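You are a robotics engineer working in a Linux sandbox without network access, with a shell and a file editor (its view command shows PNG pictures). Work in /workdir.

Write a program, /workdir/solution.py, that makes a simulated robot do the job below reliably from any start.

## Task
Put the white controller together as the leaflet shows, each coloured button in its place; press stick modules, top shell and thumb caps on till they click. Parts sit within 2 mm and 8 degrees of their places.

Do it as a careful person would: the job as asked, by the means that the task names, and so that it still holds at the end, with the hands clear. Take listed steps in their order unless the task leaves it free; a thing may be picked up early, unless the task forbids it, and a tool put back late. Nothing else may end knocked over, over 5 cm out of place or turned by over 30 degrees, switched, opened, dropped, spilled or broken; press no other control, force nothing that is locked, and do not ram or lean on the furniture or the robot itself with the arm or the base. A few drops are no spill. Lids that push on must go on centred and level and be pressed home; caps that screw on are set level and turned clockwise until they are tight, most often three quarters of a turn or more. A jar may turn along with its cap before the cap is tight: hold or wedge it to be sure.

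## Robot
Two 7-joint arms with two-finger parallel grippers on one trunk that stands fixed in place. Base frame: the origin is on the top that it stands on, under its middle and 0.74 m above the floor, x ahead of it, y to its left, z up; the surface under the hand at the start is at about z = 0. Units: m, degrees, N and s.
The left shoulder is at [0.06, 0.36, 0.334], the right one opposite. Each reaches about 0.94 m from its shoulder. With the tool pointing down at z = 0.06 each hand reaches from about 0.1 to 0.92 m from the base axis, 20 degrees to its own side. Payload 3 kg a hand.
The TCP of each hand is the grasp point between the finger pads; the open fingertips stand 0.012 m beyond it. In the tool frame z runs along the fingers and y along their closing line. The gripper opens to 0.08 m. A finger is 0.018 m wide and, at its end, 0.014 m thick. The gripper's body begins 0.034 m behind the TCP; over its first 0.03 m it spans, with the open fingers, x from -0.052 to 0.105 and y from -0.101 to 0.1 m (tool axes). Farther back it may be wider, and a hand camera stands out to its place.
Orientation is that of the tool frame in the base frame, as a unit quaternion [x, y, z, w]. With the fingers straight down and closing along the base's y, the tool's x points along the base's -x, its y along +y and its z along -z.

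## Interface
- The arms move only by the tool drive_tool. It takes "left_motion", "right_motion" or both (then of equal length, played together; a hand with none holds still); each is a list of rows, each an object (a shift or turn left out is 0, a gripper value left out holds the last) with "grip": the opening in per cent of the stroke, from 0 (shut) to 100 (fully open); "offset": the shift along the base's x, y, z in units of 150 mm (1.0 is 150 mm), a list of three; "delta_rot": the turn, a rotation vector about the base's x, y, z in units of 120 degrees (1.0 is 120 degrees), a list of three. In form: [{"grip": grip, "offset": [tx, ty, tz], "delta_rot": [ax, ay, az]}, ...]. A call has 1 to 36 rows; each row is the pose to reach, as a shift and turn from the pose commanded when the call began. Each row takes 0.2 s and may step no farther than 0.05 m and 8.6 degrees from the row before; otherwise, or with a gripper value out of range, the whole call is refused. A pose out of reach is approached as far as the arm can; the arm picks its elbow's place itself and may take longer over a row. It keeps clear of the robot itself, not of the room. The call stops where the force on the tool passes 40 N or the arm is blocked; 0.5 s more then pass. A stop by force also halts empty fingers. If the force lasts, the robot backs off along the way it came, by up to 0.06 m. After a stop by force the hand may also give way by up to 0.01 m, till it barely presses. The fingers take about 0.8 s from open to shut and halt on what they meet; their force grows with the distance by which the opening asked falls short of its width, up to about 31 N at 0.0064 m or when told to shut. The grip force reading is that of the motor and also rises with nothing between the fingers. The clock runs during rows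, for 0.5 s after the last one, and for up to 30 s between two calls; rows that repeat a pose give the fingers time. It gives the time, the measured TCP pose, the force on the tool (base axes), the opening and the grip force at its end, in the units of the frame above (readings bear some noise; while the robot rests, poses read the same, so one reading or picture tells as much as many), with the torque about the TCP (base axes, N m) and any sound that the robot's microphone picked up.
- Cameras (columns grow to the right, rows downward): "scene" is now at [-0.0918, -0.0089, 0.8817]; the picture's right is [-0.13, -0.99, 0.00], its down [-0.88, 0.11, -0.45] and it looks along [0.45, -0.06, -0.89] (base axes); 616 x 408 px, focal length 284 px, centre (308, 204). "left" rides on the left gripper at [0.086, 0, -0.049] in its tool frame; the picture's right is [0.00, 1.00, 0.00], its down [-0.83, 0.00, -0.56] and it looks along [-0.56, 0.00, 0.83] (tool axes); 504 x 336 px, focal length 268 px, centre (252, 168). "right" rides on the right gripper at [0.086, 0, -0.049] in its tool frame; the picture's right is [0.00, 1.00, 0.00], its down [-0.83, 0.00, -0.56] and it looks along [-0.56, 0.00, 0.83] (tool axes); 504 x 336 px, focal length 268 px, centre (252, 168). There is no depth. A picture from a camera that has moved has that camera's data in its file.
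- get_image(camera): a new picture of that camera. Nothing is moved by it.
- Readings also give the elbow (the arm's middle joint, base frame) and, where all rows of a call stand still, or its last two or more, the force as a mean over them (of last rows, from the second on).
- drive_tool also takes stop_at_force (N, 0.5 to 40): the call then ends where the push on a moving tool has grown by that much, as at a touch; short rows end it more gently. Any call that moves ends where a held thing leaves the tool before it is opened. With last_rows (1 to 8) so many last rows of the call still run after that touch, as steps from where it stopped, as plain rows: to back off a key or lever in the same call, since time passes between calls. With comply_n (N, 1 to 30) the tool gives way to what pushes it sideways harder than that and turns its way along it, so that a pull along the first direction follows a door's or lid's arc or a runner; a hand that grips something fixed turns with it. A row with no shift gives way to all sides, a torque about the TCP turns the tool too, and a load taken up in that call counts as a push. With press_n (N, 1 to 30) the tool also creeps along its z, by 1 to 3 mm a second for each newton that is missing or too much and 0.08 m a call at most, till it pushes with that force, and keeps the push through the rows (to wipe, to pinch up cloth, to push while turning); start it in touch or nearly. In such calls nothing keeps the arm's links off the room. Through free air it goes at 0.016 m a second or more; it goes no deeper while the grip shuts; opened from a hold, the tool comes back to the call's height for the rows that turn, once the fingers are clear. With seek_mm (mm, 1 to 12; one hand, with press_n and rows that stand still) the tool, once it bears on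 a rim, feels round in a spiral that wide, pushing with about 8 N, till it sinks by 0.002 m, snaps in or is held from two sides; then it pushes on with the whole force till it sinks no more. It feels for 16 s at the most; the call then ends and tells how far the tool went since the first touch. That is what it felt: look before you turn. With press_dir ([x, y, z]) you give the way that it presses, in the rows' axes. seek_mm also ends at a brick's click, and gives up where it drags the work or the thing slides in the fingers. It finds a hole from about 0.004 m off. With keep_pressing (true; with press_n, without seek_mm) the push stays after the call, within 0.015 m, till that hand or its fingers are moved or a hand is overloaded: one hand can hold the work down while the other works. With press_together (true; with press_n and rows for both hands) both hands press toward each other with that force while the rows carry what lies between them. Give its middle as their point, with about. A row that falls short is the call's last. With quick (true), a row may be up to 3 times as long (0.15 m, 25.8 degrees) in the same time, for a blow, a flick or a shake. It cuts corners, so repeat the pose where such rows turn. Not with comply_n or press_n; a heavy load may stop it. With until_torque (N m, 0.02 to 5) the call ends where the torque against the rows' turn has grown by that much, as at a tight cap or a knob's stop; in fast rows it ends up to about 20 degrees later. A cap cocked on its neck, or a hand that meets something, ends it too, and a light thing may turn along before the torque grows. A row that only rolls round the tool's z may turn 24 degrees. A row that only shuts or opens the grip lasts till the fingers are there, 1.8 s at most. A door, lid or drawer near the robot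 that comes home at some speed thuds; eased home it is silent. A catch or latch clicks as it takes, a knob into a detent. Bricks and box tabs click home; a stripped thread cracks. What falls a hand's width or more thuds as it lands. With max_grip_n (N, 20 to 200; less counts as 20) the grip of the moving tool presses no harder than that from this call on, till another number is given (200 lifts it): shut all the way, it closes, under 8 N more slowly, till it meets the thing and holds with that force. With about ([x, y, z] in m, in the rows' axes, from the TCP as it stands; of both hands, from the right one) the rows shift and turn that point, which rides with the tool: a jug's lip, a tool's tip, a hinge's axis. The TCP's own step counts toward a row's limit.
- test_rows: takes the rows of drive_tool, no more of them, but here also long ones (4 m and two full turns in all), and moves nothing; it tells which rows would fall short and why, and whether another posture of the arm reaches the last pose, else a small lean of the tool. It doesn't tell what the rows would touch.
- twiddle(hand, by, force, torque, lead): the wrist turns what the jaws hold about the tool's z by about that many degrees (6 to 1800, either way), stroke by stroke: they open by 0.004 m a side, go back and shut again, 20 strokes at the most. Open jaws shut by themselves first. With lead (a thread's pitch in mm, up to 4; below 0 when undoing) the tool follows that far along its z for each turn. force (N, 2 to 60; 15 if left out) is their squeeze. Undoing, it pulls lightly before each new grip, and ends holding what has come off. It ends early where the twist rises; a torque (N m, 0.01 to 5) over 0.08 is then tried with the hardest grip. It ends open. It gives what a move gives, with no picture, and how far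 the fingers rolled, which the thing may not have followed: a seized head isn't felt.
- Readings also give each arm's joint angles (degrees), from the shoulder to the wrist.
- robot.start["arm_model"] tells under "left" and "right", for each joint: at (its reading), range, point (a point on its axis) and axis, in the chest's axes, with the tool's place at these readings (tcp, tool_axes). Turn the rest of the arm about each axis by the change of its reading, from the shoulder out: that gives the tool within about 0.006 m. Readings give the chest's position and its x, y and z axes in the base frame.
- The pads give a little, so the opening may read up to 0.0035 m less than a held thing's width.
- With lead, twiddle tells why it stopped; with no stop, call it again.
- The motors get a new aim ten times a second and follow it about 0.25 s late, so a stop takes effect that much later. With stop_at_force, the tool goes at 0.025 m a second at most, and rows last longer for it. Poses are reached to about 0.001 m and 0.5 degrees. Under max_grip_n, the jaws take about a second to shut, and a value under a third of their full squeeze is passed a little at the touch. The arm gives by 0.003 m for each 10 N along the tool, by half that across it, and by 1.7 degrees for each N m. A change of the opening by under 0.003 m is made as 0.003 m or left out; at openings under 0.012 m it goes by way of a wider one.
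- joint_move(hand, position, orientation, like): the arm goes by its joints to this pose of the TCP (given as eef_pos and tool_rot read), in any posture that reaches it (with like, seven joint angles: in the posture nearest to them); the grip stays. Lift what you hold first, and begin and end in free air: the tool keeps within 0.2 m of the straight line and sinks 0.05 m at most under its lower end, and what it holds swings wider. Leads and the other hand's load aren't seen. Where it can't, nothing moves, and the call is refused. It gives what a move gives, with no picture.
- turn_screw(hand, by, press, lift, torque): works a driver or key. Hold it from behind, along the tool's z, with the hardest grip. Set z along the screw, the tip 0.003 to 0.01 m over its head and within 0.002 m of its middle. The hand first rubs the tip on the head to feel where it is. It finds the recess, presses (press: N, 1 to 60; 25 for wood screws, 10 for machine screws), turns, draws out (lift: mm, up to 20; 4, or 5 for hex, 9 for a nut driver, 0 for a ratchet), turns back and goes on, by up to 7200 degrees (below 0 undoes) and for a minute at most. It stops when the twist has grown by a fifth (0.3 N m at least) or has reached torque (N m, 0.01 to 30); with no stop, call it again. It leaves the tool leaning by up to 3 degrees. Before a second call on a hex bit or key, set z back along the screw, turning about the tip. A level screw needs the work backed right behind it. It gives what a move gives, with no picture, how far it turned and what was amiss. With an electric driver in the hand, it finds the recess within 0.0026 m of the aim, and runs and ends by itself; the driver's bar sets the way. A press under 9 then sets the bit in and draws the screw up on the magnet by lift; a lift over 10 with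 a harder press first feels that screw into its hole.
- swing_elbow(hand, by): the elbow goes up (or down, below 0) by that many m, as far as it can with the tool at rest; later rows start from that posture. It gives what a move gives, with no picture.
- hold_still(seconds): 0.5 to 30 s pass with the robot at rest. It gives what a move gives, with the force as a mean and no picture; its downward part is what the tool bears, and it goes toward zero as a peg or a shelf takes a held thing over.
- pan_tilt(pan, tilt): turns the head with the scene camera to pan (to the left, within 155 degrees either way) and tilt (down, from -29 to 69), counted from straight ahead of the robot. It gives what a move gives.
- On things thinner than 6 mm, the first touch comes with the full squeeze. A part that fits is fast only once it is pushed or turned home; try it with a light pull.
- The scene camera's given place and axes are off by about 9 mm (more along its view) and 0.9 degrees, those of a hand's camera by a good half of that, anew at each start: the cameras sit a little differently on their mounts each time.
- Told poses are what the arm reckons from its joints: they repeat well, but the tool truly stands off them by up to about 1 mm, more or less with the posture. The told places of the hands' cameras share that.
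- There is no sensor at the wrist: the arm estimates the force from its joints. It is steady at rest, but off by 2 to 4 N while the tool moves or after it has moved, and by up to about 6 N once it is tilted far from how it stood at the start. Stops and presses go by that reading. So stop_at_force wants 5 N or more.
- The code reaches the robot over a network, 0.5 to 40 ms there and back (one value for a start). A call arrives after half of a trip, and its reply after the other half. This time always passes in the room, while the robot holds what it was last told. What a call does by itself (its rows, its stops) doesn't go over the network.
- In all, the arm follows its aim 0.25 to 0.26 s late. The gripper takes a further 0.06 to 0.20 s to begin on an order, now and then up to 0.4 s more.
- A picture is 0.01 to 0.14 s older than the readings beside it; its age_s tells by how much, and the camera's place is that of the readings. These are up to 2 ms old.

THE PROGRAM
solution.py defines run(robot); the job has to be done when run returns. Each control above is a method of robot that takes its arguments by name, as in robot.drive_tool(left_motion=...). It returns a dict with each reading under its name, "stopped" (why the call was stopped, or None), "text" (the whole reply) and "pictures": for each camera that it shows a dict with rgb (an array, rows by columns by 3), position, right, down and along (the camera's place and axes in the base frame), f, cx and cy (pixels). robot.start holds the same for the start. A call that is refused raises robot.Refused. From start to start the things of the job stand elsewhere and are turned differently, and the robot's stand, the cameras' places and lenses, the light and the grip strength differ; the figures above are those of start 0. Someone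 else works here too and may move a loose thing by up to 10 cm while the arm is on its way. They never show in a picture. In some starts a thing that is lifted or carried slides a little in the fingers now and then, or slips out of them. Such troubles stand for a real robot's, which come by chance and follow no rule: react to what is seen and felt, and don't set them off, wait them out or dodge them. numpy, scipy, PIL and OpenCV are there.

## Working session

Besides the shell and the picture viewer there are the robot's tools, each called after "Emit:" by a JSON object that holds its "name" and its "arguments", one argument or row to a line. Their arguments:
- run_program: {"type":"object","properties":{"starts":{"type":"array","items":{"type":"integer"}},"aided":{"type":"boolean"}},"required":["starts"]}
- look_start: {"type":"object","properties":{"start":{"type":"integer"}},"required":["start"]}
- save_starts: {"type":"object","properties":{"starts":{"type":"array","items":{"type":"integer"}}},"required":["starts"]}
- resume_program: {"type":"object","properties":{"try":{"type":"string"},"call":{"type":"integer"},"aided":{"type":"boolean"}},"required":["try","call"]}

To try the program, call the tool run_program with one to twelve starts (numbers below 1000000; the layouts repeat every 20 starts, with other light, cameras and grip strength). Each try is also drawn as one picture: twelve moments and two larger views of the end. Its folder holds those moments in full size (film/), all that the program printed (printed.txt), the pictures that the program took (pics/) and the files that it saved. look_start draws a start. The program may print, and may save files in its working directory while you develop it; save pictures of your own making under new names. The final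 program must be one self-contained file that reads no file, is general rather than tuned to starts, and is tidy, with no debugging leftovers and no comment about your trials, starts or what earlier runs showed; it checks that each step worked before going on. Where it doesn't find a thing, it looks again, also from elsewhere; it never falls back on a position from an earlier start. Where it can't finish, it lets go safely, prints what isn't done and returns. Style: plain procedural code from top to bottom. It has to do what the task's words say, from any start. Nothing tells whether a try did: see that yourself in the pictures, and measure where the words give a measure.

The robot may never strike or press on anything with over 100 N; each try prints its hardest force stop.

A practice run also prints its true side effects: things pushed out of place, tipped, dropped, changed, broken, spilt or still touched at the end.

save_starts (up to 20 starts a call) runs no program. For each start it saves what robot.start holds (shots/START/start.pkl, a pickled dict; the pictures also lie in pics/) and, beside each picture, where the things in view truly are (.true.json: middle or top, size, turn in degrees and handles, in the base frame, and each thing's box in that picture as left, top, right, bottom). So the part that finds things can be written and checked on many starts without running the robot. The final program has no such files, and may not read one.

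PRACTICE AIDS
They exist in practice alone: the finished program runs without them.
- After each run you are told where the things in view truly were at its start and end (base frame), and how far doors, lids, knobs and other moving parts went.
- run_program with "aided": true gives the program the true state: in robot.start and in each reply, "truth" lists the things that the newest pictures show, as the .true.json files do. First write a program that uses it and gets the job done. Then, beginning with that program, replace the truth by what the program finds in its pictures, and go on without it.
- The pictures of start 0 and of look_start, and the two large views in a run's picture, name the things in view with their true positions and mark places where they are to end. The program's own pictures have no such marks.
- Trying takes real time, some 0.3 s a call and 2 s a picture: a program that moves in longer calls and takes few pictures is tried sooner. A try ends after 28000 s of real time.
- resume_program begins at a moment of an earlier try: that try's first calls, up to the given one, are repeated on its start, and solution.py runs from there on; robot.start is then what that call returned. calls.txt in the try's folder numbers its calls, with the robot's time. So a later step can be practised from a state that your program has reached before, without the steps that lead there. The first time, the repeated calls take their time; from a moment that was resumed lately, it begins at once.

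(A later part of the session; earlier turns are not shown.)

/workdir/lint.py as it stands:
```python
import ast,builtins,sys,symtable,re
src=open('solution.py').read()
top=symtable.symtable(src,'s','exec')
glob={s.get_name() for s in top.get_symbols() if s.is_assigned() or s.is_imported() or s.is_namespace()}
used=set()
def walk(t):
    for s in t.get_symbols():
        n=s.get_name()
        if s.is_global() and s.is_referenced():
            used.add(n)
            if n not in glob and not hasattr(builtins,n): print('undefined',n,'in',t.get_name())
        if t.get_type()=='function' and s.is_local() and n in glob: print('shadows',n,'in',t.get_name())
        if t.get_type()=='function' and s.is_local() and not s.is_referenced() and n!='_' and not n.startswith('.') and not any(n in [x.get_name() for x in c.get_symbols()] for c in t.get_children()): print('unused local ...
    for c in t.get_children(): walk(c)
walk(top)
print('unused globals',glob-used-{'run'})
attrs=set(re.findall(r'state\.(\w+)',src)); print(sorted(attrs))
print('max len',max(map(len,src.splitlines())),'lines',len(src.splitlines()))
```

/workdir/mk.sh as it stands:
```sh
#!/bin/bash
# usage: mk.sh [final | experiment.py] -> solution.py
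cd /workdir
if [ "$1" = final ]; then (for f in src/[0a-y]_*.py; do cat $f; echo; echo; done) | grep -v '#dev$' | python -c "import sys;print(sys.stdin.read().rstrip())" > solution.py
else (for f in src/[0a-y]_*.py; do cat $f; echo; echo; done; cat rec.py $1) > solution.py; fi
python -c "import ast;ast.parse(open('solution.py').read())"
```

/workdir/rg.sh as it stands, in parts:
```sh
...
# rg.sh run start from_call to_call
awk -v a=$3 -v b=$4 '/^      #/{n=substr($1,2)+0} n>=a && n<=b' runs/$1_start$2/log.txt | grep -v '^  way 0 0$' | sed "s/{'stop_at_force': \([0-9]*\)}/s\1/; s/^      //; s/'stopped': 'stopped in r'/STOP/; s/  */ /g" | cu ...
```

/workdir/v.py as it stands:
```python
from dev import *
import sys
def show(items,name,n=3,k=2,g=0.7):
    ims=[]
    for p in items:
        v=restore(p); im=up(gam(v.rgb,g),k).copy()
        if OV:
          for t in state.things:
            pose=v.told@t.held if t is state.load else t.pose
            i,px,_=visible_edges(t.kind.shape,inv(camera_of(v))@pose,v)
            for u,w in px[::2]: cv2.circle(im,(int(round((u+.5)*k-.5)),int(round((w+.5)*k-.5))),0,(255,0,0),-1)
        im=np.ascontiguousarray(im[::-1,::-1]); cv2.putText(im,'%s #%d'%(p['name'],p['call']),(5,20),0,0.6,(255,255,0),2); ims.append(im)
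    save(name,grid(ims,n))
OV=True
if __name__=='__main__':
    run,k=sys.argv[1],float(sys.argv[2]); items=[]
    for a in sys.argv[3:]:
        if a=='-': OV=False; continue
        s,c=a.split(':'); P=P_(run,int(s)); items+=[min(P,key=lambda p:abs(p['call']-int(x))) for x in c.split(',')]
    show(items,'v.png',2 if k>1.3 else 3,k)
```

Emit:
{"name": "run_program", "arguments": {
  "starts": [65,68,69,71,72,74,77,79,80,81,82,83],
  "aided": true
}}

```text
start 65: the program ran to its end; ended at 777 s after 479 calls; force stops 0; side effects: none; picture: runs/037_start65/film.png
truly, at the start (base frame, m): rumble motor middle [0.488, -0.027, 0.012], turned -112.0 degrees; rumble motor middle [0.473, 0.055, 0.019], turned -139.0 degrees; controller battery middle [0.373, -0.112, 0.011], turned -90.0 degrees; controller board middle [0.273, 0.21, 0.011], turned -90.0 degrees; button pad middle [0.279, -0.212, 0.01], turned 123.0 degrees; orange button middle [0.457, -0.123, 0.016], turned -78.0 degrees; direction pad middle [0.3, -0.321, 0.009], turned -3.0 degrees; stick module middle [0.288, -0.137, 0.015], turned 136.0 degrees; top shell middle [0.398, 0.21, 0.016], turned -90.0 degrees; controller leaflet middle [0.618, 0.034, 0.133], turned -89.0 degrees; work tray middle [0.345, 0.03, 0.008], turned -90.0 degrees; lower shell middle [0.316, 0.03, 0.017], turned -90.0 degrees; phone middle [0.95, 0.0, 0.145], turned 87.0 degrees
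truly, at the end (base frame, m): controller board middle [0.338, 0.029, 0.022], turned -90.0 degrees; teal button middle [0.342, 0.0, 0.033], turned -7.0 degrees; direction pad middle [0.342, 0.071, 0.032], turned 0.0 degrees; stick module middle [0.325, 0.044, 0.034], turned -90.0 degrees; stick module middle [0.325, 0.014, 0.034], turned -90.0 degrees; top shell middle [0.315, 0.029, 0.029], turned -90.0 degrees; thumb cap middle [0.325, 0.044, 0.046], turned -95.0 degrees; thumb cap middle [0.325, 0.014, 0.046], turned -81.0 degrees; seal tester lid middle [0.95, -0.291, 0.282], turned to -0.0 degrees (shut 0.0, open 100.0); seal tester middle [0.95, -0.296, 0.197], turned -180.0 degrees
truly, parts that move: seal tester lid turns from 0 (shut) to 100 (open) degrees: -0 at the start, -0 to -0 on the way, -0 at the end

start 68: the program ran to its end; ended at 815 s after 491 calls; force stops 0; side effects: none; picture: runs/037_start68/film.png
truly, at the start (base frame, m): rumble motor middle [0.395, 0.05, 0.019], turned 126.0 degrees; controller battery middle [0.474, -0.162, 0.011], turned 50.0 degrees; controller board middle [0.273, 0.21, 0.011], turned -90.0 degrees; button pad middle [0.247, -0.239, 0.01], turned -133.0 degrees; yellow button middle [0.45, -0.071, 0.016], turned -43.0 degrees; teal button middle [0.42, 0.094, 0.016], turned 6.0 degrees; direction pad middle [0.499, -0.258, 0.009], turned -27.0 degrees; top shell middle [0.407, 0.238, 0.016], turned 85.0 degrees; seal tester power switch middle [0.855, -0.156, 0.198], turned to -12.0 degrees (shut -12.0, open 12.0); controller leaflet middle [0.621, 0.056, 0.133], turned -89.0 degrees; seal tester middle [0.95, -0.296, 0.197], turned -180.0 degrees; phone middle [0.95, 0.0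, 0.145], turned 87.0 degrees; work tray middle [0.345, 0.03, 0.008], turned -90.0 degrees; lower shell middle [0.316, 0.03, 0.017], turned -90.0 degrees
truly, at the end (base frame, m): controller board middle [0.339, 0.029, 0.022], turned -89.0 degrees; teal button middle [0.343, -0.001, 0.033], turned 53.0 degrees; direction pad middle [0.342, 0.071, 0.032], turned -89.0 degrees; stick module middle [0.326, 0.014, 0.034], turned 90.0 degrees; stick module middle [0.325, 0.044, 0.034], turned -89.0 degrees; top shell middle [0.316, 0.029, 0.029], turned -90.0 degrees; thumb cap middle [0.325, 0.044, 0.046], turned -89.0 degrees; thumb cap middle [0.326, 0.014, 0.046], turned -77.0 degrees; seal tester lid middle [0.95, -0.291, 0.282], turned to -0.0 degrees (shut 0.0, open 100.0); seal tester middle [0.95, -0.296, 0.197], turned -180.0 degrees
truly, parts that move: seal tester power switch turns from -12 (shut) to 12 (open) degrees: -12 at the start, -12 to -12 on the way, -12 at the end; seal tester lid turns from 0 (shut) to 100 (open) degrees: -0 at the start, -0 to -0 on the way, -0 at the end

start 69: the program ran to its end; ended at 782 s after 477 calls; force stops 0; side effects: none; picture: runs/037_start69/film.png
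truly, at the start (base frame, m): rumble motor middle [0.411, 0.103, 0.019], turned -50.0 degrees; rumble motor middle [0.454, -0.123, 0.019], turned 92.0 degrees; controller battery middle [0.373, -0.112, 0.011], turned -90.0 degrees; controller board middle [0.273, 0.21, 0.011], turned -90.0 degrees; button pad middle [0.264, -0.331, 0.003], turned 14.0 degrees; purple button middle [0.489, -0.034, 0.009], turned -122.0 degrees; orange button middle [0.483, -0.162, 0.009], turned -105.0 degrees; teal button middle [0.473, 0.06, 0.016], turned 45.0 degrees; direction pad middle [0.385, -0.213, 0.016], turned -20.0 degrees; stick module middle [0.313, -0.1, 0.018], turned -90.0 degrees; stick module middle [0.313, -0.15, 0.018], turned -90.0 degrees; top shell middle [0.405, 0.213, 0.016], turned 12.0 degrees; thumb cap middle [0.257, -0.076, 0.014], turned 176.0 degrees; controller leaflet middle [0.61, 0.03, 0.133], turned -90.0 degrees; seal tester power switch middle [0.855, -0.156, 0.198], turned to -12.0 degrees (shut -12.0, open 12.0); work tray middle [0.345, 0.03, 0.008], turned -90.0 degrees
truly, at the end (base frame, m): controller board middle [0.339, 0.03, 0.022], turned -90.0 degrees; teal button middle [0.343, 0.001, 0.033], turned 31.0 degrees; direction pad middle [0.342, 0.072, 0.032], turned 1.0 degrees; stick module middle [0.326, 0.045, 0.034], turned -90.0 degrees; stick module middle [0.326, 0.015, 0.034], turned 180.0 degrees; top shell middle [0.316, 0.03, 0.029], turned -90.0 degrees; thumb cap middle [0.326, 0.045, 0.046], turned 175.0 degrees; thumb cap middle [0.326, 0.015, 0.046], turned 44.0 degrees; seal tester lid middle [0.95, -0.291, 0.282], turned to -0.0 degrees (shut 0.0, open 100.0); seal tester middle [0.95, -0.296, 0.197],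 turned -180.0 degrees
truly, parts that move: seal tester power switch turns from -12 (shut) to 12 (open) degrees: -12 at the start, -12 to -12 on the way, -12 at the end; seal tester lid turns from 0 (shut) to 100 (open) degrees: -0 at the start, -0 to -0 on the way, -0 at the end

start 71: the program ran to its end; ended at 1015 s after 599 calls; force stops 0; side effects: none; picture: runs/037_start71/film.png
truly, at the start (base frame, m): rumble motor middle [0.436, -0.177, 0.012], turned -115.0 degrees; rumble motor middle [0.436, -0.098, 0.012], turned -29.0 degrees; controller battery middle [0.395, -0.043, 0.011], turned 16.0 degrees; controller board middle [0.226, 0.2, 0.011], turned 59.0 degrees; button pad middle [0.158, -0.276, 0.003], turned -96.0 degrees; direction pad middle [0.384, -0.313, 0.009], turned 110.0 degrees; top shell middle [0.381, 0.205, 0.016], turned -84.0 degrees; controller leaflet middle [0.569, 0.035, 0.133], turned -89.0 degrees; phone middle [0.9, 0.0, 0.145], turned 87.0 degrees; seal tester lid middle [0.9, -0.291, 0.282], turned to -0.0 degrees (shut 0.0, open 100.0); seal tester middle [0.9, -0.296, 0.197], turned -180.0 degrees
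truly, at the end (base frame, m): controller board middle [0.289, 0.03, 0.022], turned -90.0 degrees; teal button middle [0.292, 0.001, 0.033], turned 167.0 degrees; direction pad middle [0.293, 0.072, 0.032], turned 90.0 degrees; stick module middle [0.276, 0.015, 0.034], turned -91.0 degrees; stick module middle [0.276, 0.045, 0.034], turned 0.0 degrees; top shell middle [0.266, 0.03, 0.029], turned -91.0 degrees; thumb cap middle [0.276, 0.045, 0.046], turned -98.0 degrees; thumb cap middle [0.276, 0.015, 0.046], turned -74.0 degrees; seal tester lid middle [0.9, -0.291, 0.282], turned to -0.0 degrees (shut 0.0, open 100.0); seal tester middle [0.9, -0.296, 0.197], turned -180.0 degrees
truly, parts that move: seal tester lid turns from 0 (shut) to 100 (open) degrees: -0 at the start, -0 to -0 on the way, -0 at the end

start 72: the program ran to its end; ended at 924 s after 565 calls; force stops 0; side effects: none; picture: runs/037_start72/film.png
truly, at the start (base frame, m): controller battery middle [0.373, -0.162, 0.011], turned -90.0 degrees; controller board middle [0.273, 0.16, 0.011], turned -90.0 degrees; button pad middle [0.28, -0.363, 0.003], turned -76.0 degrees; purple button middle [0.463, 0.038, 0.016], turned -74.0 degrees; orange button middle [0.489, -0.026, 0.009], turned 91.0 degrees; teal button middle [0.469, 0.102, 0.016], turned 5.0 degrees; direction pad middle [0.399, -0.324, 0.009], turned 150.0 degrees; top shell middle [0.38, 0.173, 0.016], turned 82.0 degrees; seal tester power switch middle [0.855, -0.205, 0.198], turned to -12.0 degrees (shut -12.0, open 12.0); controller leaflet middle [0.61, -0.02, 0.133], turned -90.0 degrees; seal tester lid middle [0.95, -0.341, 0.282], turned to -0.0 degrees (shut 0.0, open 100.0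); seal tester middle [0.95, -0.346, 0.197], turned -180.0 degrees; work tray middle [0.345, -0.02, 0.008], turned -90.0 degrees; lower shell middle [0.316, -0.02, 0.017], turned -90.0 degrees
truly, at the end (base frame, m): controller board middle [0.338, -0.021, 0.022], turned -89.0 degrees; teal button middle [0.342, -0.051, 0.033], turned -16.0 degrees; direction pad middle [0.341, 0.021, 0.032], turned -180.0 degrees; stick module middle [0.324, -0.006, 0.034], turned -90.0 degrees; stick module middle [0.325, -0.036, 0.034], turned 91.0 degrees; top shell middle [0.315, -0.021, 0.029], turned -90.0 degrees; thumb cap middle [0.324, -0.006, 0.046], turned -90.0 degrees; thumb cap middle [0.325, -0.036, 0.046], turned -83.0 degrees; seal tester lid middle [0.95, -0.341, 0.282], turned to -0.0 degrees (shut 0.0, open 100.0); seal tester middle [0.95, -0.346, 0.197], turned -180.0 degrees; controller leaflet middle [0.61, -0.02, 0.133], turned -90.0 degrees
truly, parts that move: seal tester power switch turns from -12 (shut) to 12 (open) degrees: -12 at the start, -12 to -12 on the way, -12 at the end; seal tester lid turns from 0 (shut) to 100 (open) degrees: -0 at the start, -0 to -0 on the way, -0 at the end

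start 74: the program ran to its end; ended at 956 s after 597 calls; force stops 0; side effects: none; picture: runs/037_start74/film.png
truly, at the start (base frame, m): rumble motor middle [0.404, 0.04, 0.019], turned 17.0 degrees; rumble motor middle [0.464, -0.149, 0.019], turned -116.0 degrees; controller battery middle [0.402, -0.041, 0.011], turned -107.0 degrees; controller board middle [0.273, 0.21, 0.011], turned -90.0 degrees; button pad middle [0.373, -0.195, 0.01], turned -90.0 degrees; yellow button middle [0.462, 0.008, 0.016], turned -179.0 degrees; orange button middle [0.486, -0.046, 0.009], turned -50.0 degrees; teal button middle [0.469, 0.094, 0.016], turned 95.0 degrees; direction pad middle [0.396, -0.294, 0.009], turned 32.0 degrees; top shell middle [0.398, 0.21, 0.016], turned -90.0 degrees; controller leaflet middle [0.608, 0.003, 0.133], turned -90.0 degrees; seal tester power switch middle [0.855, -0.156, 0.198], turned to -12.0 degrees (shut -12.0, open 12.0); work tray middle [0.345, 0.03, 0.008], turned -90.0 degrees; lower shell middle [0.316, 0.03, 0.017], turned -90.0 degrees
truly, at the end (base frame, m): controller board middle [0.339, 0.029, 0.022], turned -89.0 degrees; purple button middle [0.342, -0.026, 0.033], turned 54.0 degrees; direction pad middle [0.342, 0.071, 0.032], turned 0.0 degrees; stick module middle [0.325, 0.044, 0.034], turned -90.0 degrees; stick module middle [0.326, 0.014, 0.034], turned 0.0 degrees; top shell middle [0.316, 0.029, 0.029], turned -90.0 degrees; thumb cap middle [0.325, 0.044, 0.046], turned -169.0 degrees; thumb cap middle [0.326, 0.014, 0.046], turned 139.0 degrees; seal tester lid middle [0.95, -0.291, 0.282], turned to -0.0 degrees (shut 0.0, open 100.0); seal tester middle [0.95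, -0.296, 0.197], turned -180.0 degrees; controller leaflet middle [0.608, 0.003, 0.133], turned -90.0 degrees
truly, parts that move: seal tester power switch turns from -12 (shut) to 12 (open) degrees: -12 at the start, -12 to -12 on the way, -12 at the end; seal tester lid turns from 0 (shut) to 100 (open) degrees: -0 at the start, -0 to -0 on the way, -0 at the end

start 77: the program ran to its end; ended at 1172 s after 705 calls; force stops 0; side effects: none; picture: runs/037_start77/film.png
truly, at the start (base frame, m): rumble motor middle [0.401, 0.096, 0.019], turned 156.0 degrees; rumble motor middle [0.471, -0.123, 0.019], turned 59.0 degrees; controller battery middle [0.406, -0.128, 0.011], turned 171.0 degrees; controller board middle [0.259, 0.192, 0.011], turned 23.0 degrees; button pad middle [0.348, -0.282, 0.003], turned 71.0 degrees; direction pad middle [0.448, -0.219, 0.016], turned -13.0 degrees; stick module middle [0.313, -0.1, 0.018], turned -90.0 degrees; stick module middle [0.294, -0.137, 0.015], turned 152.0 degrees; top shell middle [0.398, 0.21, 0.016], turned -90.0 degrees; thumb cap middle [0.267, -0.084, 0.014], turned -65.0 degrees; thumb cap middle [0.257, -0.15, 0.014], turned -90.0 degrees; controller leaflet middle [0.604, 0.023, 0.133], turned -88.0 degrees; seal tester lid middle [0.95, -0.291, 0.282], turned to -0.0 degrees (shut 0.0, open 100.0); seal tester middle [0.95, -0.296, 0.197], turned -180.0 degrees; work tray middle [0.345, 0.03, 0.008], turned -90.0 degrees; lower shell middle [0.316, 0.03, 0.017], turned -90.0 degrees
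truly, at the end (base frame, m): button pad middle [0.342, -0.012, 0.026], turned 90.0 degrees; teal button middle [0.342, 0.001, 0.033], turned 162.0 degrees; direction pad middle [0.341, 0.072, 0.032], turned 0.0 degrees; stick module middle [0.325, 0.045, 0.034], turned -89.0 degrees; stick module middle [0.325, 0.015, 0.034], turned -90.0 degrees; top shell middle [0.315, 0.03, 0.029], turned -90.0 degrees; thumb cap middle [0.325, 0.045, 0.046], turned -67.0 degrees; thumb cap middle [0.325, 0.015, 0.046], turned -61.0 degrees; seal tester lid middle [0.95, -0.291, 0.282], turned to -0.0 degrees (shut 0.0, open 100.0); seal tester middle [0.95, -0.296, 0.197], turned -180.0 degrees; controller leaflet middle [0.604, 0.023, 0.133], turned -88.0 degrees
truly, parts that move: seal tester lid turns from 0 (shut) to 100 (open) degrees: -0 at the start, -0 to -0 on the way, -0 at the end

start 79: the program ran to its end; ended at 1128 s after 642 calls; force stops 0; side effects: none; picture: runs/037_start79/film.png
truly, at the start (base frame, m): rumble motor middle [0.416, -0.024, 0.019], turned -171.0 degrees; rumble motor middle [0.413, -0.129, 0.019], turned 99.0 degrees; controller battery middle [0.407, 0.097, 0.011], turned 164.0 degrees; controller board middle [0.209, 0.186, 0.011], turned -87.0 degrees; button pad middle [0.283, -0.279, 0.003], turned -17.0 degrees; direction pad middle [0.18, -0.196, 0.016], turned -102.0 degrees; stick module middle [0.264, -0.08, 0.015], turned 173.0 degrees; stick module middle [0.242, -0.144, 0.015], turned -78.0 degrees; top shell middle [0.347, 0.21, 0.016], turned -90.0 degrees; thumb cap middle [0.207, -0.1, 0.014], turned -90.0 degrees; thumb cap middle [0.207, -0.15, 0.014], turned -90.0 degrees;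 controller leaflet middle [0.567, 0.013, 0.133], turned -90.0 degrees; work tray middle [0.295, 0.03, 0.008], turned -90.0 degrees; lower shell middle [0.266, 0.03, 0.017], turned -90.0 degrees; seal tester lid middle [0.9, -0.291, 0.282], turned to -0.0 degrees (shut 0.0, open 100.0); seal tester middle [0.9, -0.296, 0.197], turned -180.0 degrees
truly, at the end (base frame, m): controller board middle [0.289, 0.031, 0.022], turned -90.0 degrees; button pad middle [0.293, -0.011, 0.026], turned 0.0 degrees; teal button middle [0.293, 0.001, 0.033], turned 178.0 degrees; direction pad middle [0.293, 0.073, 0.032], turned -90.0 degrees; stick module middle [0.276, 0.016, 0.034], turned -90.0 degrees; stick module middle [0.276, 0.046, 0.034], turned -90.0 degrees; top shell middle [0.266, 0.03, 0.029], turned -90.0 degrees; thumb cap middle [0.276, 0.046, 0.046], turned -90.0 degrees; thumb cap middle [0.276, 0.016, 0.046], turned -60.0 degrees; seal tester lid middle [0.9, -0.291, 0.282], turned to -0.0 degrees (shut 0.0, open 100.0); seal tester middle [0.9, -0.296, 0.197], turned -180.0 degrees; controller leaflet middle [0.567, 0.013, 0.133], turned -90.0 degrees
truly, parts that move: seal tester lid turns from 0 (shut) to 100 (open) degrees: -0 at the start, -0 to -0 on the way, -0 at the end

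start 80: the program ran to its end; ended at 1000 s after 601 calls; force stops 0; side effects: none; picture: runs/037_start80/film.png
truly, at the start (base frame, m): rumble motor middle [0.468, 0.047, 0.019], turned 63.0 degrees; rumble motor middle [0.399, -0.095, 0.019], turned -166.0 degrees; controller battery middle [0.454, -0.05, 0.011], turned -166.0 degrees; controller board middle [0.272, 0.227, 0.011], turned 129.0 degrees; button pad middle [0.482, -0.224, 0.009], turned -94.0 degrees; orange button middle [0.456, -0.118, 0.016], turned -124.0 degrees; direction pad middle [0.196, -0.236, 0.009], turned -86.0 degrees; stick module middle [0.323, -0.181, 0.015], turned -135.0 degrees; stick module middle [0.3, -0.138, 0.015], turned -66.0 degrees; top shell middle [0.397, 0.21, 0.016], turned -90.0 degrees; thumb cap middle [0.31, 0.135, 0.014], turned 81.0 degrees; thumb cap middle [0.257, -0.15, 0.014], turned -90.0 degrees; controller leaflet middle [0.614, 0.053, 0.133], turned -87.0 degrees; work tray middle [0.345, 0.03, 0.008], turned -90.0 degrees; lower shell middle [0.316, 0.03, 0.017], turned -90.0 degrees
truly, at the end (base frame, m): controller board middle [0.339, 0.03, 0.022], turned -90.0 degrees; teal button middle [0.342, 0.001, 0.033], turned -20.0 degrees; direction pad middle [0.342, 0.072, 0.032], turned 0.0 degrees; stick module middle [0.326, 0.015, 0.034], turned 90.0 degrees; stick module middle [0.326, 0.045, 0.034], turned 90.0 degrees; top shell middle [0.316, 0.03, 0.029], turned -90.0 degrees; thumb cap middle [0.326, 0.045, 0.046], turned 80.0 degrees; thumb cap middle [0.326, 0.015, 0.046], turned -88.0 degrees; seal tester lid middle [0.95, -0.291, 0.282], turned to -0.0 degrees (shut 0.0, open 100.0); seal tester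 middle [0.95, -0.296, 0.197], turned -180.0 degrees
truly, parts that move: seal tester lid turns from 0 (shut) to 100 (open) degrees: -0 at the start, -0 to -0 on the way, -0 at the end

start 81: the program ran to its end; ended at 1020 s after 611 calls; force stops 0; side effects: none; picture: runs/037_start81/film.png
truly, at the start (base frame, m): rumble motor middle [0.411, -0.209, 0.019], turned -135.0 degrees; rumble motor middle [0.469, -0.02, 0.019], turned 50.0 degrees; controller battery middle [0.469, -0.274, 0.011], turned 41.0 degrees; controller board middle [0.273, 0.11, 0.011], turned -90.0 degrees; button pad middle [0.277, -0.406, 0.003], turned -101.0 degrees; yellow button middle [0.46, -0.146, 0.016], turned 144.0 degrees; orange button middle [0.413, -0.042, 0.016], turned 1.0 degrees; direction pad middle [0.348, -0.424, 0.009], turned -78.0 degrees; top shell middle [0.397, 0.11, 0.016], turned -90.0 degrees; controller leaflet middle [0.613, -0.098, 0.133], turned -90.0 degrees; phone middle [0.95, -0.1, 0.145], turned 87.0 degrees; work tray middle [0.345, -0.07, 0.008], turned -90.0 degrees; lower shell middle [0.316, -0.07, 0.017], turned -90.0 degrees
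truly, at the end (base frame, m): controller board middle [0.339, -0.07, 0.022], turned -90.0 degrees; button pad middle [0.342, -0.112, 0.026], turned -90.0 degrees; teal button middle [0.342, -0.1, 0.033], turned -14.0 degrees; direction pad middle [0.342, -0.028, 0.032], turned -90.0 degrees; stick module middle [0.325, -0.055, 0.034], turned -90.0 degrees; stick module middle [0.325, -0.085, 0.034], turned -90.0 degrees; top shell middle [0.316, -0.071, 0.029], turned -89.0 degrees; thumb cap middle [0.325, -0.055, 0.046], turned -87.0 degrees; thumb cap middle [0.325, -0.085, 0.046], turned -74.0 degrees; seal tester power switch middle [0.855, -0.255, 0.198], turned to -12.0 degrees (shut -12.0, open 12.0); seal tester lid middle [0.95, -0.391, 0.282], turned to -0.0 degrees (shut 0.0, open 100.0); controller leaflet middle [0.613, -0.098, 0.133], turned -90.0 degrees; seal tester middle [0.95, -0.396, 0.197], turned -180.0 degrees; phone middle [0.95, -0.1, 0.145], turned 87.0 degrees
truly, parts that move: seal tester lid turns from 0 (shut) to 100 (open) degrees: -0 at the start, -0 to -0 on the way, -0 at the end; seal tester power switch turns from -12 (shut) to 12 (open) degrees: -12 at the start, -12 to -12 on the way, -12 at the end

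start 82: the program ran to its end; ended at 757 s after 474 calls; force stops 0; side effects: none; picture: runs/037_start82/film.png
truly, at the start (base frame, m): rumble motor middle [0.45, -0.109, 0.019], turned -173.0 degrees; rumble motor middle [0.44, -0.036, 0.019], turned -70.0 degrees; controller battery middle [0.373, -0.112, 0.011], turned -90.0 degrees; controller board middle [0.273, 0.21, 0.011], turned -90.0 degrees; button pad middle [0.487, -0.226, 0.007], turned 36.0 degrees; teal button middle [0.483, -0.092, 0.009], turned 76.0 degrees; direction pad middle [0.417, -0.295, 0.009], turned 23.0 degrees; stick module middle [0.313, -0.1, 0.018], turned -90.0 degrees; stick module middle [0.313, -0.15, 0.018], turned -90.0 degrees; top shell middle [0.398, 0.21, 0.016], turned -90.0 degrees; thumb cap middle [0.257, -0.1, 0.014], turned -90.0 degrees; thumb cap middle [0.257, -0.15, 0.014], turned -90.0 degrees; controller leaflet middle [0.609, 0.046, 0.133], turned -90.0 degrees; seal tester power switch middle [0.855, -0.156, 0.198], turned to -12.0 degrees (shut -12.0, open 12.0); seal tester lid middle [0.95, -0.291, 0.282], turned to -0.0 degrees (shut 0.0, open 100.0); seal tester middle [0.95, -0.296, 0.197], turned -180.0 degrees
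truly, at the end (base frame, m): controller board middle [0.339, 0.03, 0.022], turned -90.0 degrees; teal button middle [0.342, 0.001, 0.033], turned 48.0 degrees; direction pad middle [0.342, 0.073, 0.032], turned 0.0 degrees; stick module middle [0.325, 0.046, 0.034], turned -90.0 degrees; stick module middle [0.325, 0.016, 0.034], turned -91.0 degrees; top shell middle [0.316, 0.03, 0.029], turned -90.0 degrees; thumb cap middle [0.325, 0.046, 0.046], turned -94.0 degrees; thumb cap middle [0.325, 0.016, 0.046], turned -77.0 degrees; seal tester lid middle [0.95, -0.291, 0.282], turned to -0.0 degrees (shut 0.0, open 100.0); seal tester middle [0.95, -0.296, 0.197], turned -180.0 degrees
truly, parts that move: seal tester power switch turns from -12 (shut) to 12 (open) degrees: -12 at the start, -12 to -12 on the way, -12 at the end; seal tester lid turns from 0 (shut) to 100 (open) degrees: -0 at the start, -0 to -0 on the way, -0 at the end

start 83: the program ran to its end; ended at 995 s after 589 calls; force stops 0; side effects: none; picture: runs/037_start83/film.png
truly, at the start (base frame, m): rumble motor middle [0.454, 0.008, 0.019], turned -156.0 degrees; rumble motor middle [0.401, 0.06, 0.019], turned 18.0 degrees; controller battery middle [0.39, -0.149, 0.011], turned 25.0 degrees; controller board middle [0.295, 0.221, 0.011], turned -78.0 degrees; button pad middle [0.281, -0.248, 0.008], turned -35.0 degrees; teal button middle [0.463, 0.084, 0.016], turned 140.0 degrees; direction pad middle [0.457, -0.272, 0.009], turned 82.0 degrees; stick module middle [0.325, -0.088, 0.015], turned 0.0 degrees; stick module middle [0.313, -0.15, 0.018], turned -90.0 degrees; top shell middle [0.398, 0.21, 0.016], turned -90.0 degrees; seal tester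 power switch middle [0.855, -0.156, 0.198], turned to -12.0 degrees (shut -12.0, open 12.0); controller leaflet middle [0.599, 0.065, 0.133], turned -92.0 degrees; seal tester middle [0.95, -0.296, 0.197], turned -180.0 degrees; work tray middle [0.345, 0.03, 0.008], turned -90.0 degrees; lower shell middle [0.316, 0.03, 0.017], turned -90.0 degrees; phone middle [0.95, 0.0, 0.145], turned 87.0 degrees
truly, at the end (base frame, m): controller board middle [0.338, 0.031, 0.022], turned -90.0 degrees; button pad middle [0.342, -0.011, 0.026], turned -90.0 degrees; teal button middle [0.342, 0.002, 0.033], turned 126.0 degrees; direction pad middle [0.342, 0.073, 0.032], turned 89.0 degrees; stick module middle [0.325, 0.046, 0.034], turned 90.0 degrees; stick module middle [0.325, 0.016, 0.034], turned -90.0 degrees; top shell middle [0.316, 0.03, 0.029], turned -90.0 degrees; thumb cap middle [0.325, 0.046, 0.046], turned -91.0 degrees; thumb cap middle [0.325, 0.016, 0.046], turned -105.0 degrees; seal tester lid middle [0.95, -0.291, 0.282], turned to -0.0 degrees (shut 0.0, open 100.0); seal tester middle [0.95, -0.296, 0.197], turned -180.0 degrees
truly, parts that move: seal tester power switch turns from -12 (shut) to 12 (open) degrees: -12 at the start, -12 to -12 on the way, -12 at the end; seal tester lid turns from 0 (shut) to 100 (open) degrees: -0 at the start, -0 to -0 on the way, -0 at the end
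```

```bash
cd /workdir; python audit.py 037 2>&1 | cut -c1-420; cp -r src tmp/src_ctx10_a
```

```text
037_start65 snaps 5 surveys 1 | direction pad:seek [-2.3 -1.59 -0.25]
      moto(-0,1 z22 y0 t0) moto(-0,1 z22 y-2 t0) 12
037_start68 snaps 5 surveys 1 | battery:seek [ 0.52 -0.97 0. ]
      moto(0,1 z22 y-1 t0) moto(0,-0 z22 y0 t0) 13
037_start69 snaps 5 surveys 1 | board:seen  0.38
      moto(1,1 z22 y0 t0) moto(0,1 z22 y-1 t0) 13
037_start71 snaps 5 surveys 1 | motor:seek [ 0.08 -1.58 -0.15]; module:seen  0.37; button pad:swing refused; button pad:seen  0.29
      moto(1,1 z22 y-5 t0) moto(0,1 z22 y-1 t0) 12
037_start72 snaps 5 surveys 2 | board:seek [ 0.26 -2.14 1.6 ]; module:GRASP FAILED
      moto(-1,1 z22 y-1 t0) moto(-1,-0 z22 y-1 t0) 13
037_start74 snaps 5 surveys 3 | motor:seek [ 0.44 -1.4 -0.1 ]; button pad:seen  0.34; button pad:GRASP FAILED; cap:SLID; cap:touch2; cap:touch4
      moto(-0,-0 z22 y1 t0) moto(-1,1 z22 y-2 t0) 13
037_start77 snaps 5 surveys 4 | module:seek [ 0.9 -1.68 3. ]; module:touch2; module:seek [-1.2 -0.68 3.2 ]; module:SLID; purple button:seen  0.34; top shell:seen  0.09; top shell:SLID
      moto(1,1 z22 y0 t0) moto(0,1 z22 y-1 t0) 13
037_start79 snaps 5 surveys 2 | motor:SLID; board:seek [ 1.92 -1.03 1.6 ]; teal button:swing refused
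      moto(1,-0 z22 y-2 t0) moto(0,1 z22 y1 t0) 13
037_start80 snaps 5 surveys 2 | battery:seek [-1.2 -1.14 -0.1 ]; teal button:SLID
      moto(1,-0 z22 y0 t0) moto(0,1 z22 y-1 t0) 13
037_start81 snaps 5 surveys 3 | battery:BUMP #102; battery:LOST; battery:seen  0.04; motor:seek [ 0.41 -0.64 0. ]; button pad:seen  0.38
      moto(0,1 z22 y0 t0) moto(0,-0 z22 y-5 t0) 13
037_start82 snaps 5 surveys 1 | 
      moto(1,1 z22 y0 t0) moto(-1,1 z22 y0 t0) 13
037_start83 snaps 5 surveys 2 | orange button:seen  0.04
      moto(-0,-0 z22 y2 t0) moto(-1,-0 z22 y0 t0) 12
```

```bash
cd /workdir; f(){ sed "s/{'stop_at_force': \([0-9]*\)}/s\1/; s/^      //; s/'stopped': 'stopped in r'/STOP/; s/  */ /g" | cut -c1-150; }; echo 77; grep -n "SEEK" -B14 runs/037_start77/log.txt | grep -v "way\|above" | f | head -30; echo 72; grep "GRASP FAILED" -B12 runs/037_start72/log.txt | f;  echo 74; grep "GRASP FAILED" -B12 runs/037_start74/log.txt | f
```

```text
77
299- #232 r drive [324.4 55.4 83.7] err [-0.3 -0.1 -0.2] F [-0.1, -0.8, -0.3] gap 14.9 [ 61 18 -3 138 2 24 -34] 
300- #234 r drive s10 [324.6 15.4 56.1] err [-0.4 -0.1 0.2] F [-1.4, 0.0, 0.8] gap 14.9 [ 58 19 -2 144 2 17 -37] 
301- assembly 0.60 [0.26 0.22 0.34] -0.02
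302- carrier board 0.57 [-0.04 0.07 0.63] -0.67
303- held 0.33 [ 0.2 -0. 0.02] [ 0.01 -0.05 -0.17]
304- #236 r drive s8 [324.5 15.3 45.7] err [-0.6 -0.5 0.3] F [-1.6, -0.4, 0.0] gap 14.9 [ 58 21 -2 144 2 16 -37] 
305- #237 r drive s8 [325.7 16.1 45.5] err [-0. -0.2 0.4] F [-1.9, -0.1, -0.9] gap 14.9 [ 57 21 -2 143 2 16 -37] 
306- #238 r drive s8 [324.7 15.7 45.4] err [-0.6 -0.3 0.4] F [-1.3, -0.4, -1.1] gap 14.9 [ 58 21 -2 144 2 16 -37] 
307- #239 r drive s8 [324.8 15.6 45.3] err [-0.8 -0.5 0.3] F [-1.6, -0.5, -0.9] gap 14.9 [ 57 21 -2 144 2 16 -37] 
309- #240 r drive s8 [325.3 16.1 44. ] err [-0.3 -0. 6.4] F [-1.4, -0.9, 0.9] gap 14.9 [ 57 21 -2 143 2 16 -37] {STOP}
310- #240 r touch [325.3 16.1 44. ] err [0.2 0.3 3.1] F [-1.4, -0.9, 0.9] gap 14.9 [ 57 21 -2 143 2 16 -37] {STOP}
311- #241 r drive {'press_n': 9, 'seek_mm': 3} [326. 14.1 43.9] err [ 0.7 -2. -0.1] F [-2.2, 0.6, -0.2] gap 14.9 [ 56 21 -1 144 2 14 -37] {STOP, 'the 
312: SEEK [ 0.9 -1.68 3. ]
313- #242 r drive [325.9 13.7 46.3] err [-0.1 -0.4 -0.6] F [-0.2, -0.4, -1.6] gap 14.9 [ 56 20 -1 144 2 14 -37] 
314- held 0.34 [-0.19 0.05 -0. ] [ 0.02 -0.04 -0.2 ]
315- #244 r drive s8 [325. 14.8 45.1] err [-0.1 -1. -0.3] F [-0.7, -0.5, -0.9] gap 14.9 [ 56 21 -1 144 2 16 -37] 
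316- #245 r drive s8 [325.2 16.3 45.3] err [-0. -0.5 -0.4] F [-0.3, -0.4, -1.2] gap 14.9 [ 57 21 -1 143 2 16 -36] 
317- #246 r drive s8 [325.2 16.3 45.4] err [ 0.1 -0.1 -0.4] F [-0.2, -0.4, -1.3] gap 14.9 [ 57 21 -1 143 2 16 -36] 
318- #247 r drive s8 [325.3 15.2 45. ] err [ 0.2 -0.8 -0.8] F [0.2, 0.0, -1.8] gap 14.9 [ 56 21 -1 144 2 16 -37] 
320- #248 r drive s8 [325.5 15.9 43.9] err [ 0.4 -0.1 5.2] F [0.1, -0.1, -0.5] gap 14.9 [ 56 21 -1 144 2 16 -36] {STOP}
321- #248 r touch [325.5 15.9 43.9] err [0.4 0.1 3. ] F [0.1, -0.1, -0.5] gap 14.9 [ 56 21 -1 144 2 16 -36] {STOP}
322- #249 r drive {'press_n': 9, 'seek_mm': 3} [323.9 15.1 44.1] err [-1.6 -0.8 0.2] F [1.5, 0.3, 2.1] gap 14.9 [ 57 21 -2 144 1 14 -36] {STOP, 'the r
323: SEEK [-1.2 -0.68 3.2 ]
72
STEP module t=297
 plan module right move [ 300.16 -178.3 23.84 -0. -32. 0. 144.71] 26
 way 0.3 rows [45, 55, 55, 130, 75, 75] j3 0
#183 r drive [336.8 1.6 54.2] err [-0.1 -0.1 -0.8] F [-1.0, -0.4, -0.6] gap 60.2 [ 52 19 0 145 -1 16 -37] 
#184 r drive [ 267.5 -154.7 75.3] err [-0. 0.5 0.1] F [-0.2, 0.2, -0.2] gap 26.2 [ 29 2 6 163 52 39 -158] 
#186 r drive s10 [ 299.9 -178.3 46.7] err [-0.3 -0. -0.5] F [-0.1, -0.1, 1.0] gap 26.2 [ 25 11 3 159 50 37 -164] 
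 seen module [ 298.69 -173.72 14.95] moved [0.8 2.98 0. ] tilt 90.1 yaw -22 score 0.43
 plan module right move [ 301.23 -174.76 23.01 0. -32. 0. 157.68] 26
 way 0.0 rows [47, 58, 58, 58, 58, 53] j3 3
#188 r drive [ 301. -174.8 52. ] err [-0.2 -0. -1. ] F [0.2, -0.6, 0.5] gap 26.2 [ 30 11 -1 156 39 41 -165] 
#189 r drive [ 301. -174.8 52.1] err [-0.2 -0. -0.9] F [0.3, -0.6, 0.4] gap 26.2 [ 30 11 -1 156 39 41 -165] 
#190 r drive s8 [ 300.9 -174.3 33.5] err [-0.3 0.5 5.5] F [0.0, 0.2, 0.2] gap 26.2 [ 30 15 0 155 42 39 -167] {STOP}
 GRASP FAILED [-0.33 0.46 10.49] 26.200000000000003
74
STEP button pad t=403
 plan button pad left direct [ 373.18 -194.94 22.44 0. 0. 0. -90.19] 49.4
 way 0.0 rows [61, 65, 65, 65, 65, 62] j3 0
#254 l drive [343.4 70.6 64.3] err [ 0.1 0.2 -0.6] F [0.7, -1.1, -0.3] gap 60.0 [ 45 12 0 154 0 14 -45] 
#255 l drive [ 373.3 -234.4 61. ] err [ 0.2 0.5 -0.7] F [0.3, 0.1, 0.6] gap 49.0 [ 60 43 2 98 -2 40 -26] 
#257 l drive s10 [ 373.4 -194.4 33.3] err [ 0.2 0.5 -0.4] F [1.0, -0.4, 2.1] gap 49.0 [ 59 41 1 106 -1 33 -29] 
 seen button pad [ 374.34 -195.07 10.59] moved [ 1.15 -0.13 0. ] tilt 0.0 yaw -1 score 0.34
 plan button pad left direct [ 374.34 -195.09 22.44 0. 0. 0. -90.51] 49.4
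#259 l drive [ 374.4 -194.5 33. ] err [ 0.1 0.6 -0.7] F [0.6, 1.2, 1.4] gap 49.0 [ 59 41 1 106 -1 33 -29] 
#260 l drive s8 [ 374.9 -195.4 27. ] err [ 0.6 -0.3 -0.4] F [0.2, 0.6, 1.5] gap 49.0 [ 59 42 1 105 -1 33 -29] 
#261 l drive s8 [ 374.1 -194.7 27.7] err [ 0.3 0.1 -0.2] F [-0.6, 0.6, 0.8] gap 49.0 [ 59 42 1 105 -1 33 -29] 
#262 l drive s8 [ 374.7 -195.1 25.3] err [ 0.9 -0.3 2.4] F [-1.9, 1.8, 5.7] gap 49.0 [ 59 42 1 105 -2 32 -29] 
 GRASP FAILED [ 0.36 -0.01 2.86] 49.0
```

```bash
cd /workdir; python v.py 037 1 72:185,187 74:256,258; grep "found" runs/037_start72/log.txt | grep -n "module\|cap\|pad"; grep "found" runs/037_start74/log.txt | grep -n "pad\|module"
```

```text
4:  found button pad [ 280.15 -365.21    3.26] tilt 0 score 0.66
6:  found direction pad [ 401.01 -324.32    9.36] tilt 0 score 0.68
11:  found cap [ 256.88 -152.03   14.36] tilt 0 score 0.47
12:  found cap [ 257.6  -201.9    14.36] tilt 0 score 0.45
13:  found module [ 99.89 107.34   8.14] tilt 90 score 0.44
14:  found module [ 297.89 -176.7    14.94] tilt 85 score 0.44
17:  found direction pad [ 400.65 -324.21    9.36] tilt 0 score 0.80
20:  found button pad [ 280.62 -365.98    3.26] tilt 0 score 0.57
21:  found cap [ 256.82 -151.33   14.36] tilt 0 score 0.63
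23:  found module [ 297.93 -214.51   16.81] tilt 85 score 0.51
24:  found cap [ 258.15 -201.17   14.36] tilt 0 score 0.47
25:  found module [ 296.25 -174.04   12.92] tilt 92 score 0.48
4:  found button pad [ 373.18 -194.94   10.59] tilt 0 score 0.57
6:  found direction pad [ 395.71 -294.13    9.64] tilt 0 score 0.61
14:  found module [ 312.75 -149.87   18.44] tilt 0 score 0.48
15:  found module [313.2  -93.54  15.89] tilt 89 score 0.41
17:  found button pad [ 426.36 -206.32   10.59] tilt 0 score 0.62
```

View /workdir/tmp/v.png

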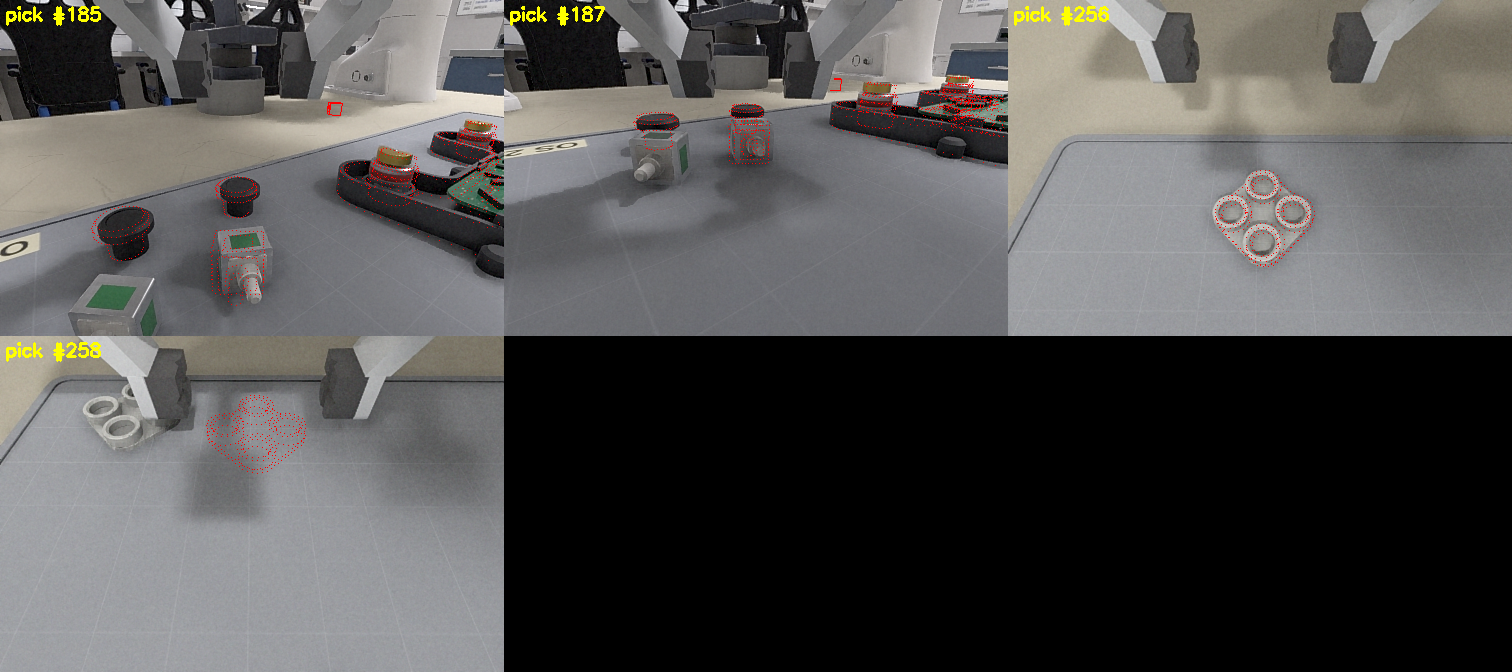

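```bash
cd /workdir && ./mk.sh final && python lint.py; grep -n "log(\|say(\|\.tag\|pickle\|open(" solution.py | head; wc solution.py; diff -r src tmp/src_ctx10_a && echo same
```

```text
unused local width in box
unused local depth in box
unused local radius in box
unused local arm in cross
unused local x in ribs
unused local y in ribs
unused local span in ribs
unused local length in ribs
unused local low in ribs
unused local high in ribs
unused local yaw in ribs
unused local spacing in build
unused local width in square
unused local depth in square
unused local width in all_round
unused local pixels in scan
unused local guess in fit_mount
unused local aim in rows_for
unused local colours in likeness
unused local shade in likeness
unused local doubt in likeness
unused local heights in trust_in
unused local views in likely_spots
unused local step in resting_poses
unused local angle in resting_poses
unused local lean in match_anyhow
unused local views in with_true_turn
unused local reach in outline_misses
unused local guess in find_leaflet
unused local ignored in obstacles
unused local foot in plan_put_down
unused local askew in plan_put_down
unused local cost in plan_push
unused local extra in plan_push
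unused local height in ways_to
unused local cost in travel
unused local x in survey
unused local y in survey
unused local rows in survey
unused local target in close_views
unused local thing in cover_of
unused local yaws in follow_assembly
unused local views in grasp
unused local distance in calibrate
unused local distance in read_leaflet
unused globals set()
['aim', 'arms', 'base', 'clicked', 'failed', 'hand', 'inspected', 'kinds', 'leaflet', 'load', 'misses', 'mount', 'popped', 'reading', 'refuted', 'robot', 'seats', 'things', 'white']
max len 120 lines 1925
668:        logs = np.log(cv2.GaussianBlur(view.rgb.astype(np.float32), (0, 0), blur) + 6)
 1925 12967 97656 solution.py
same
```

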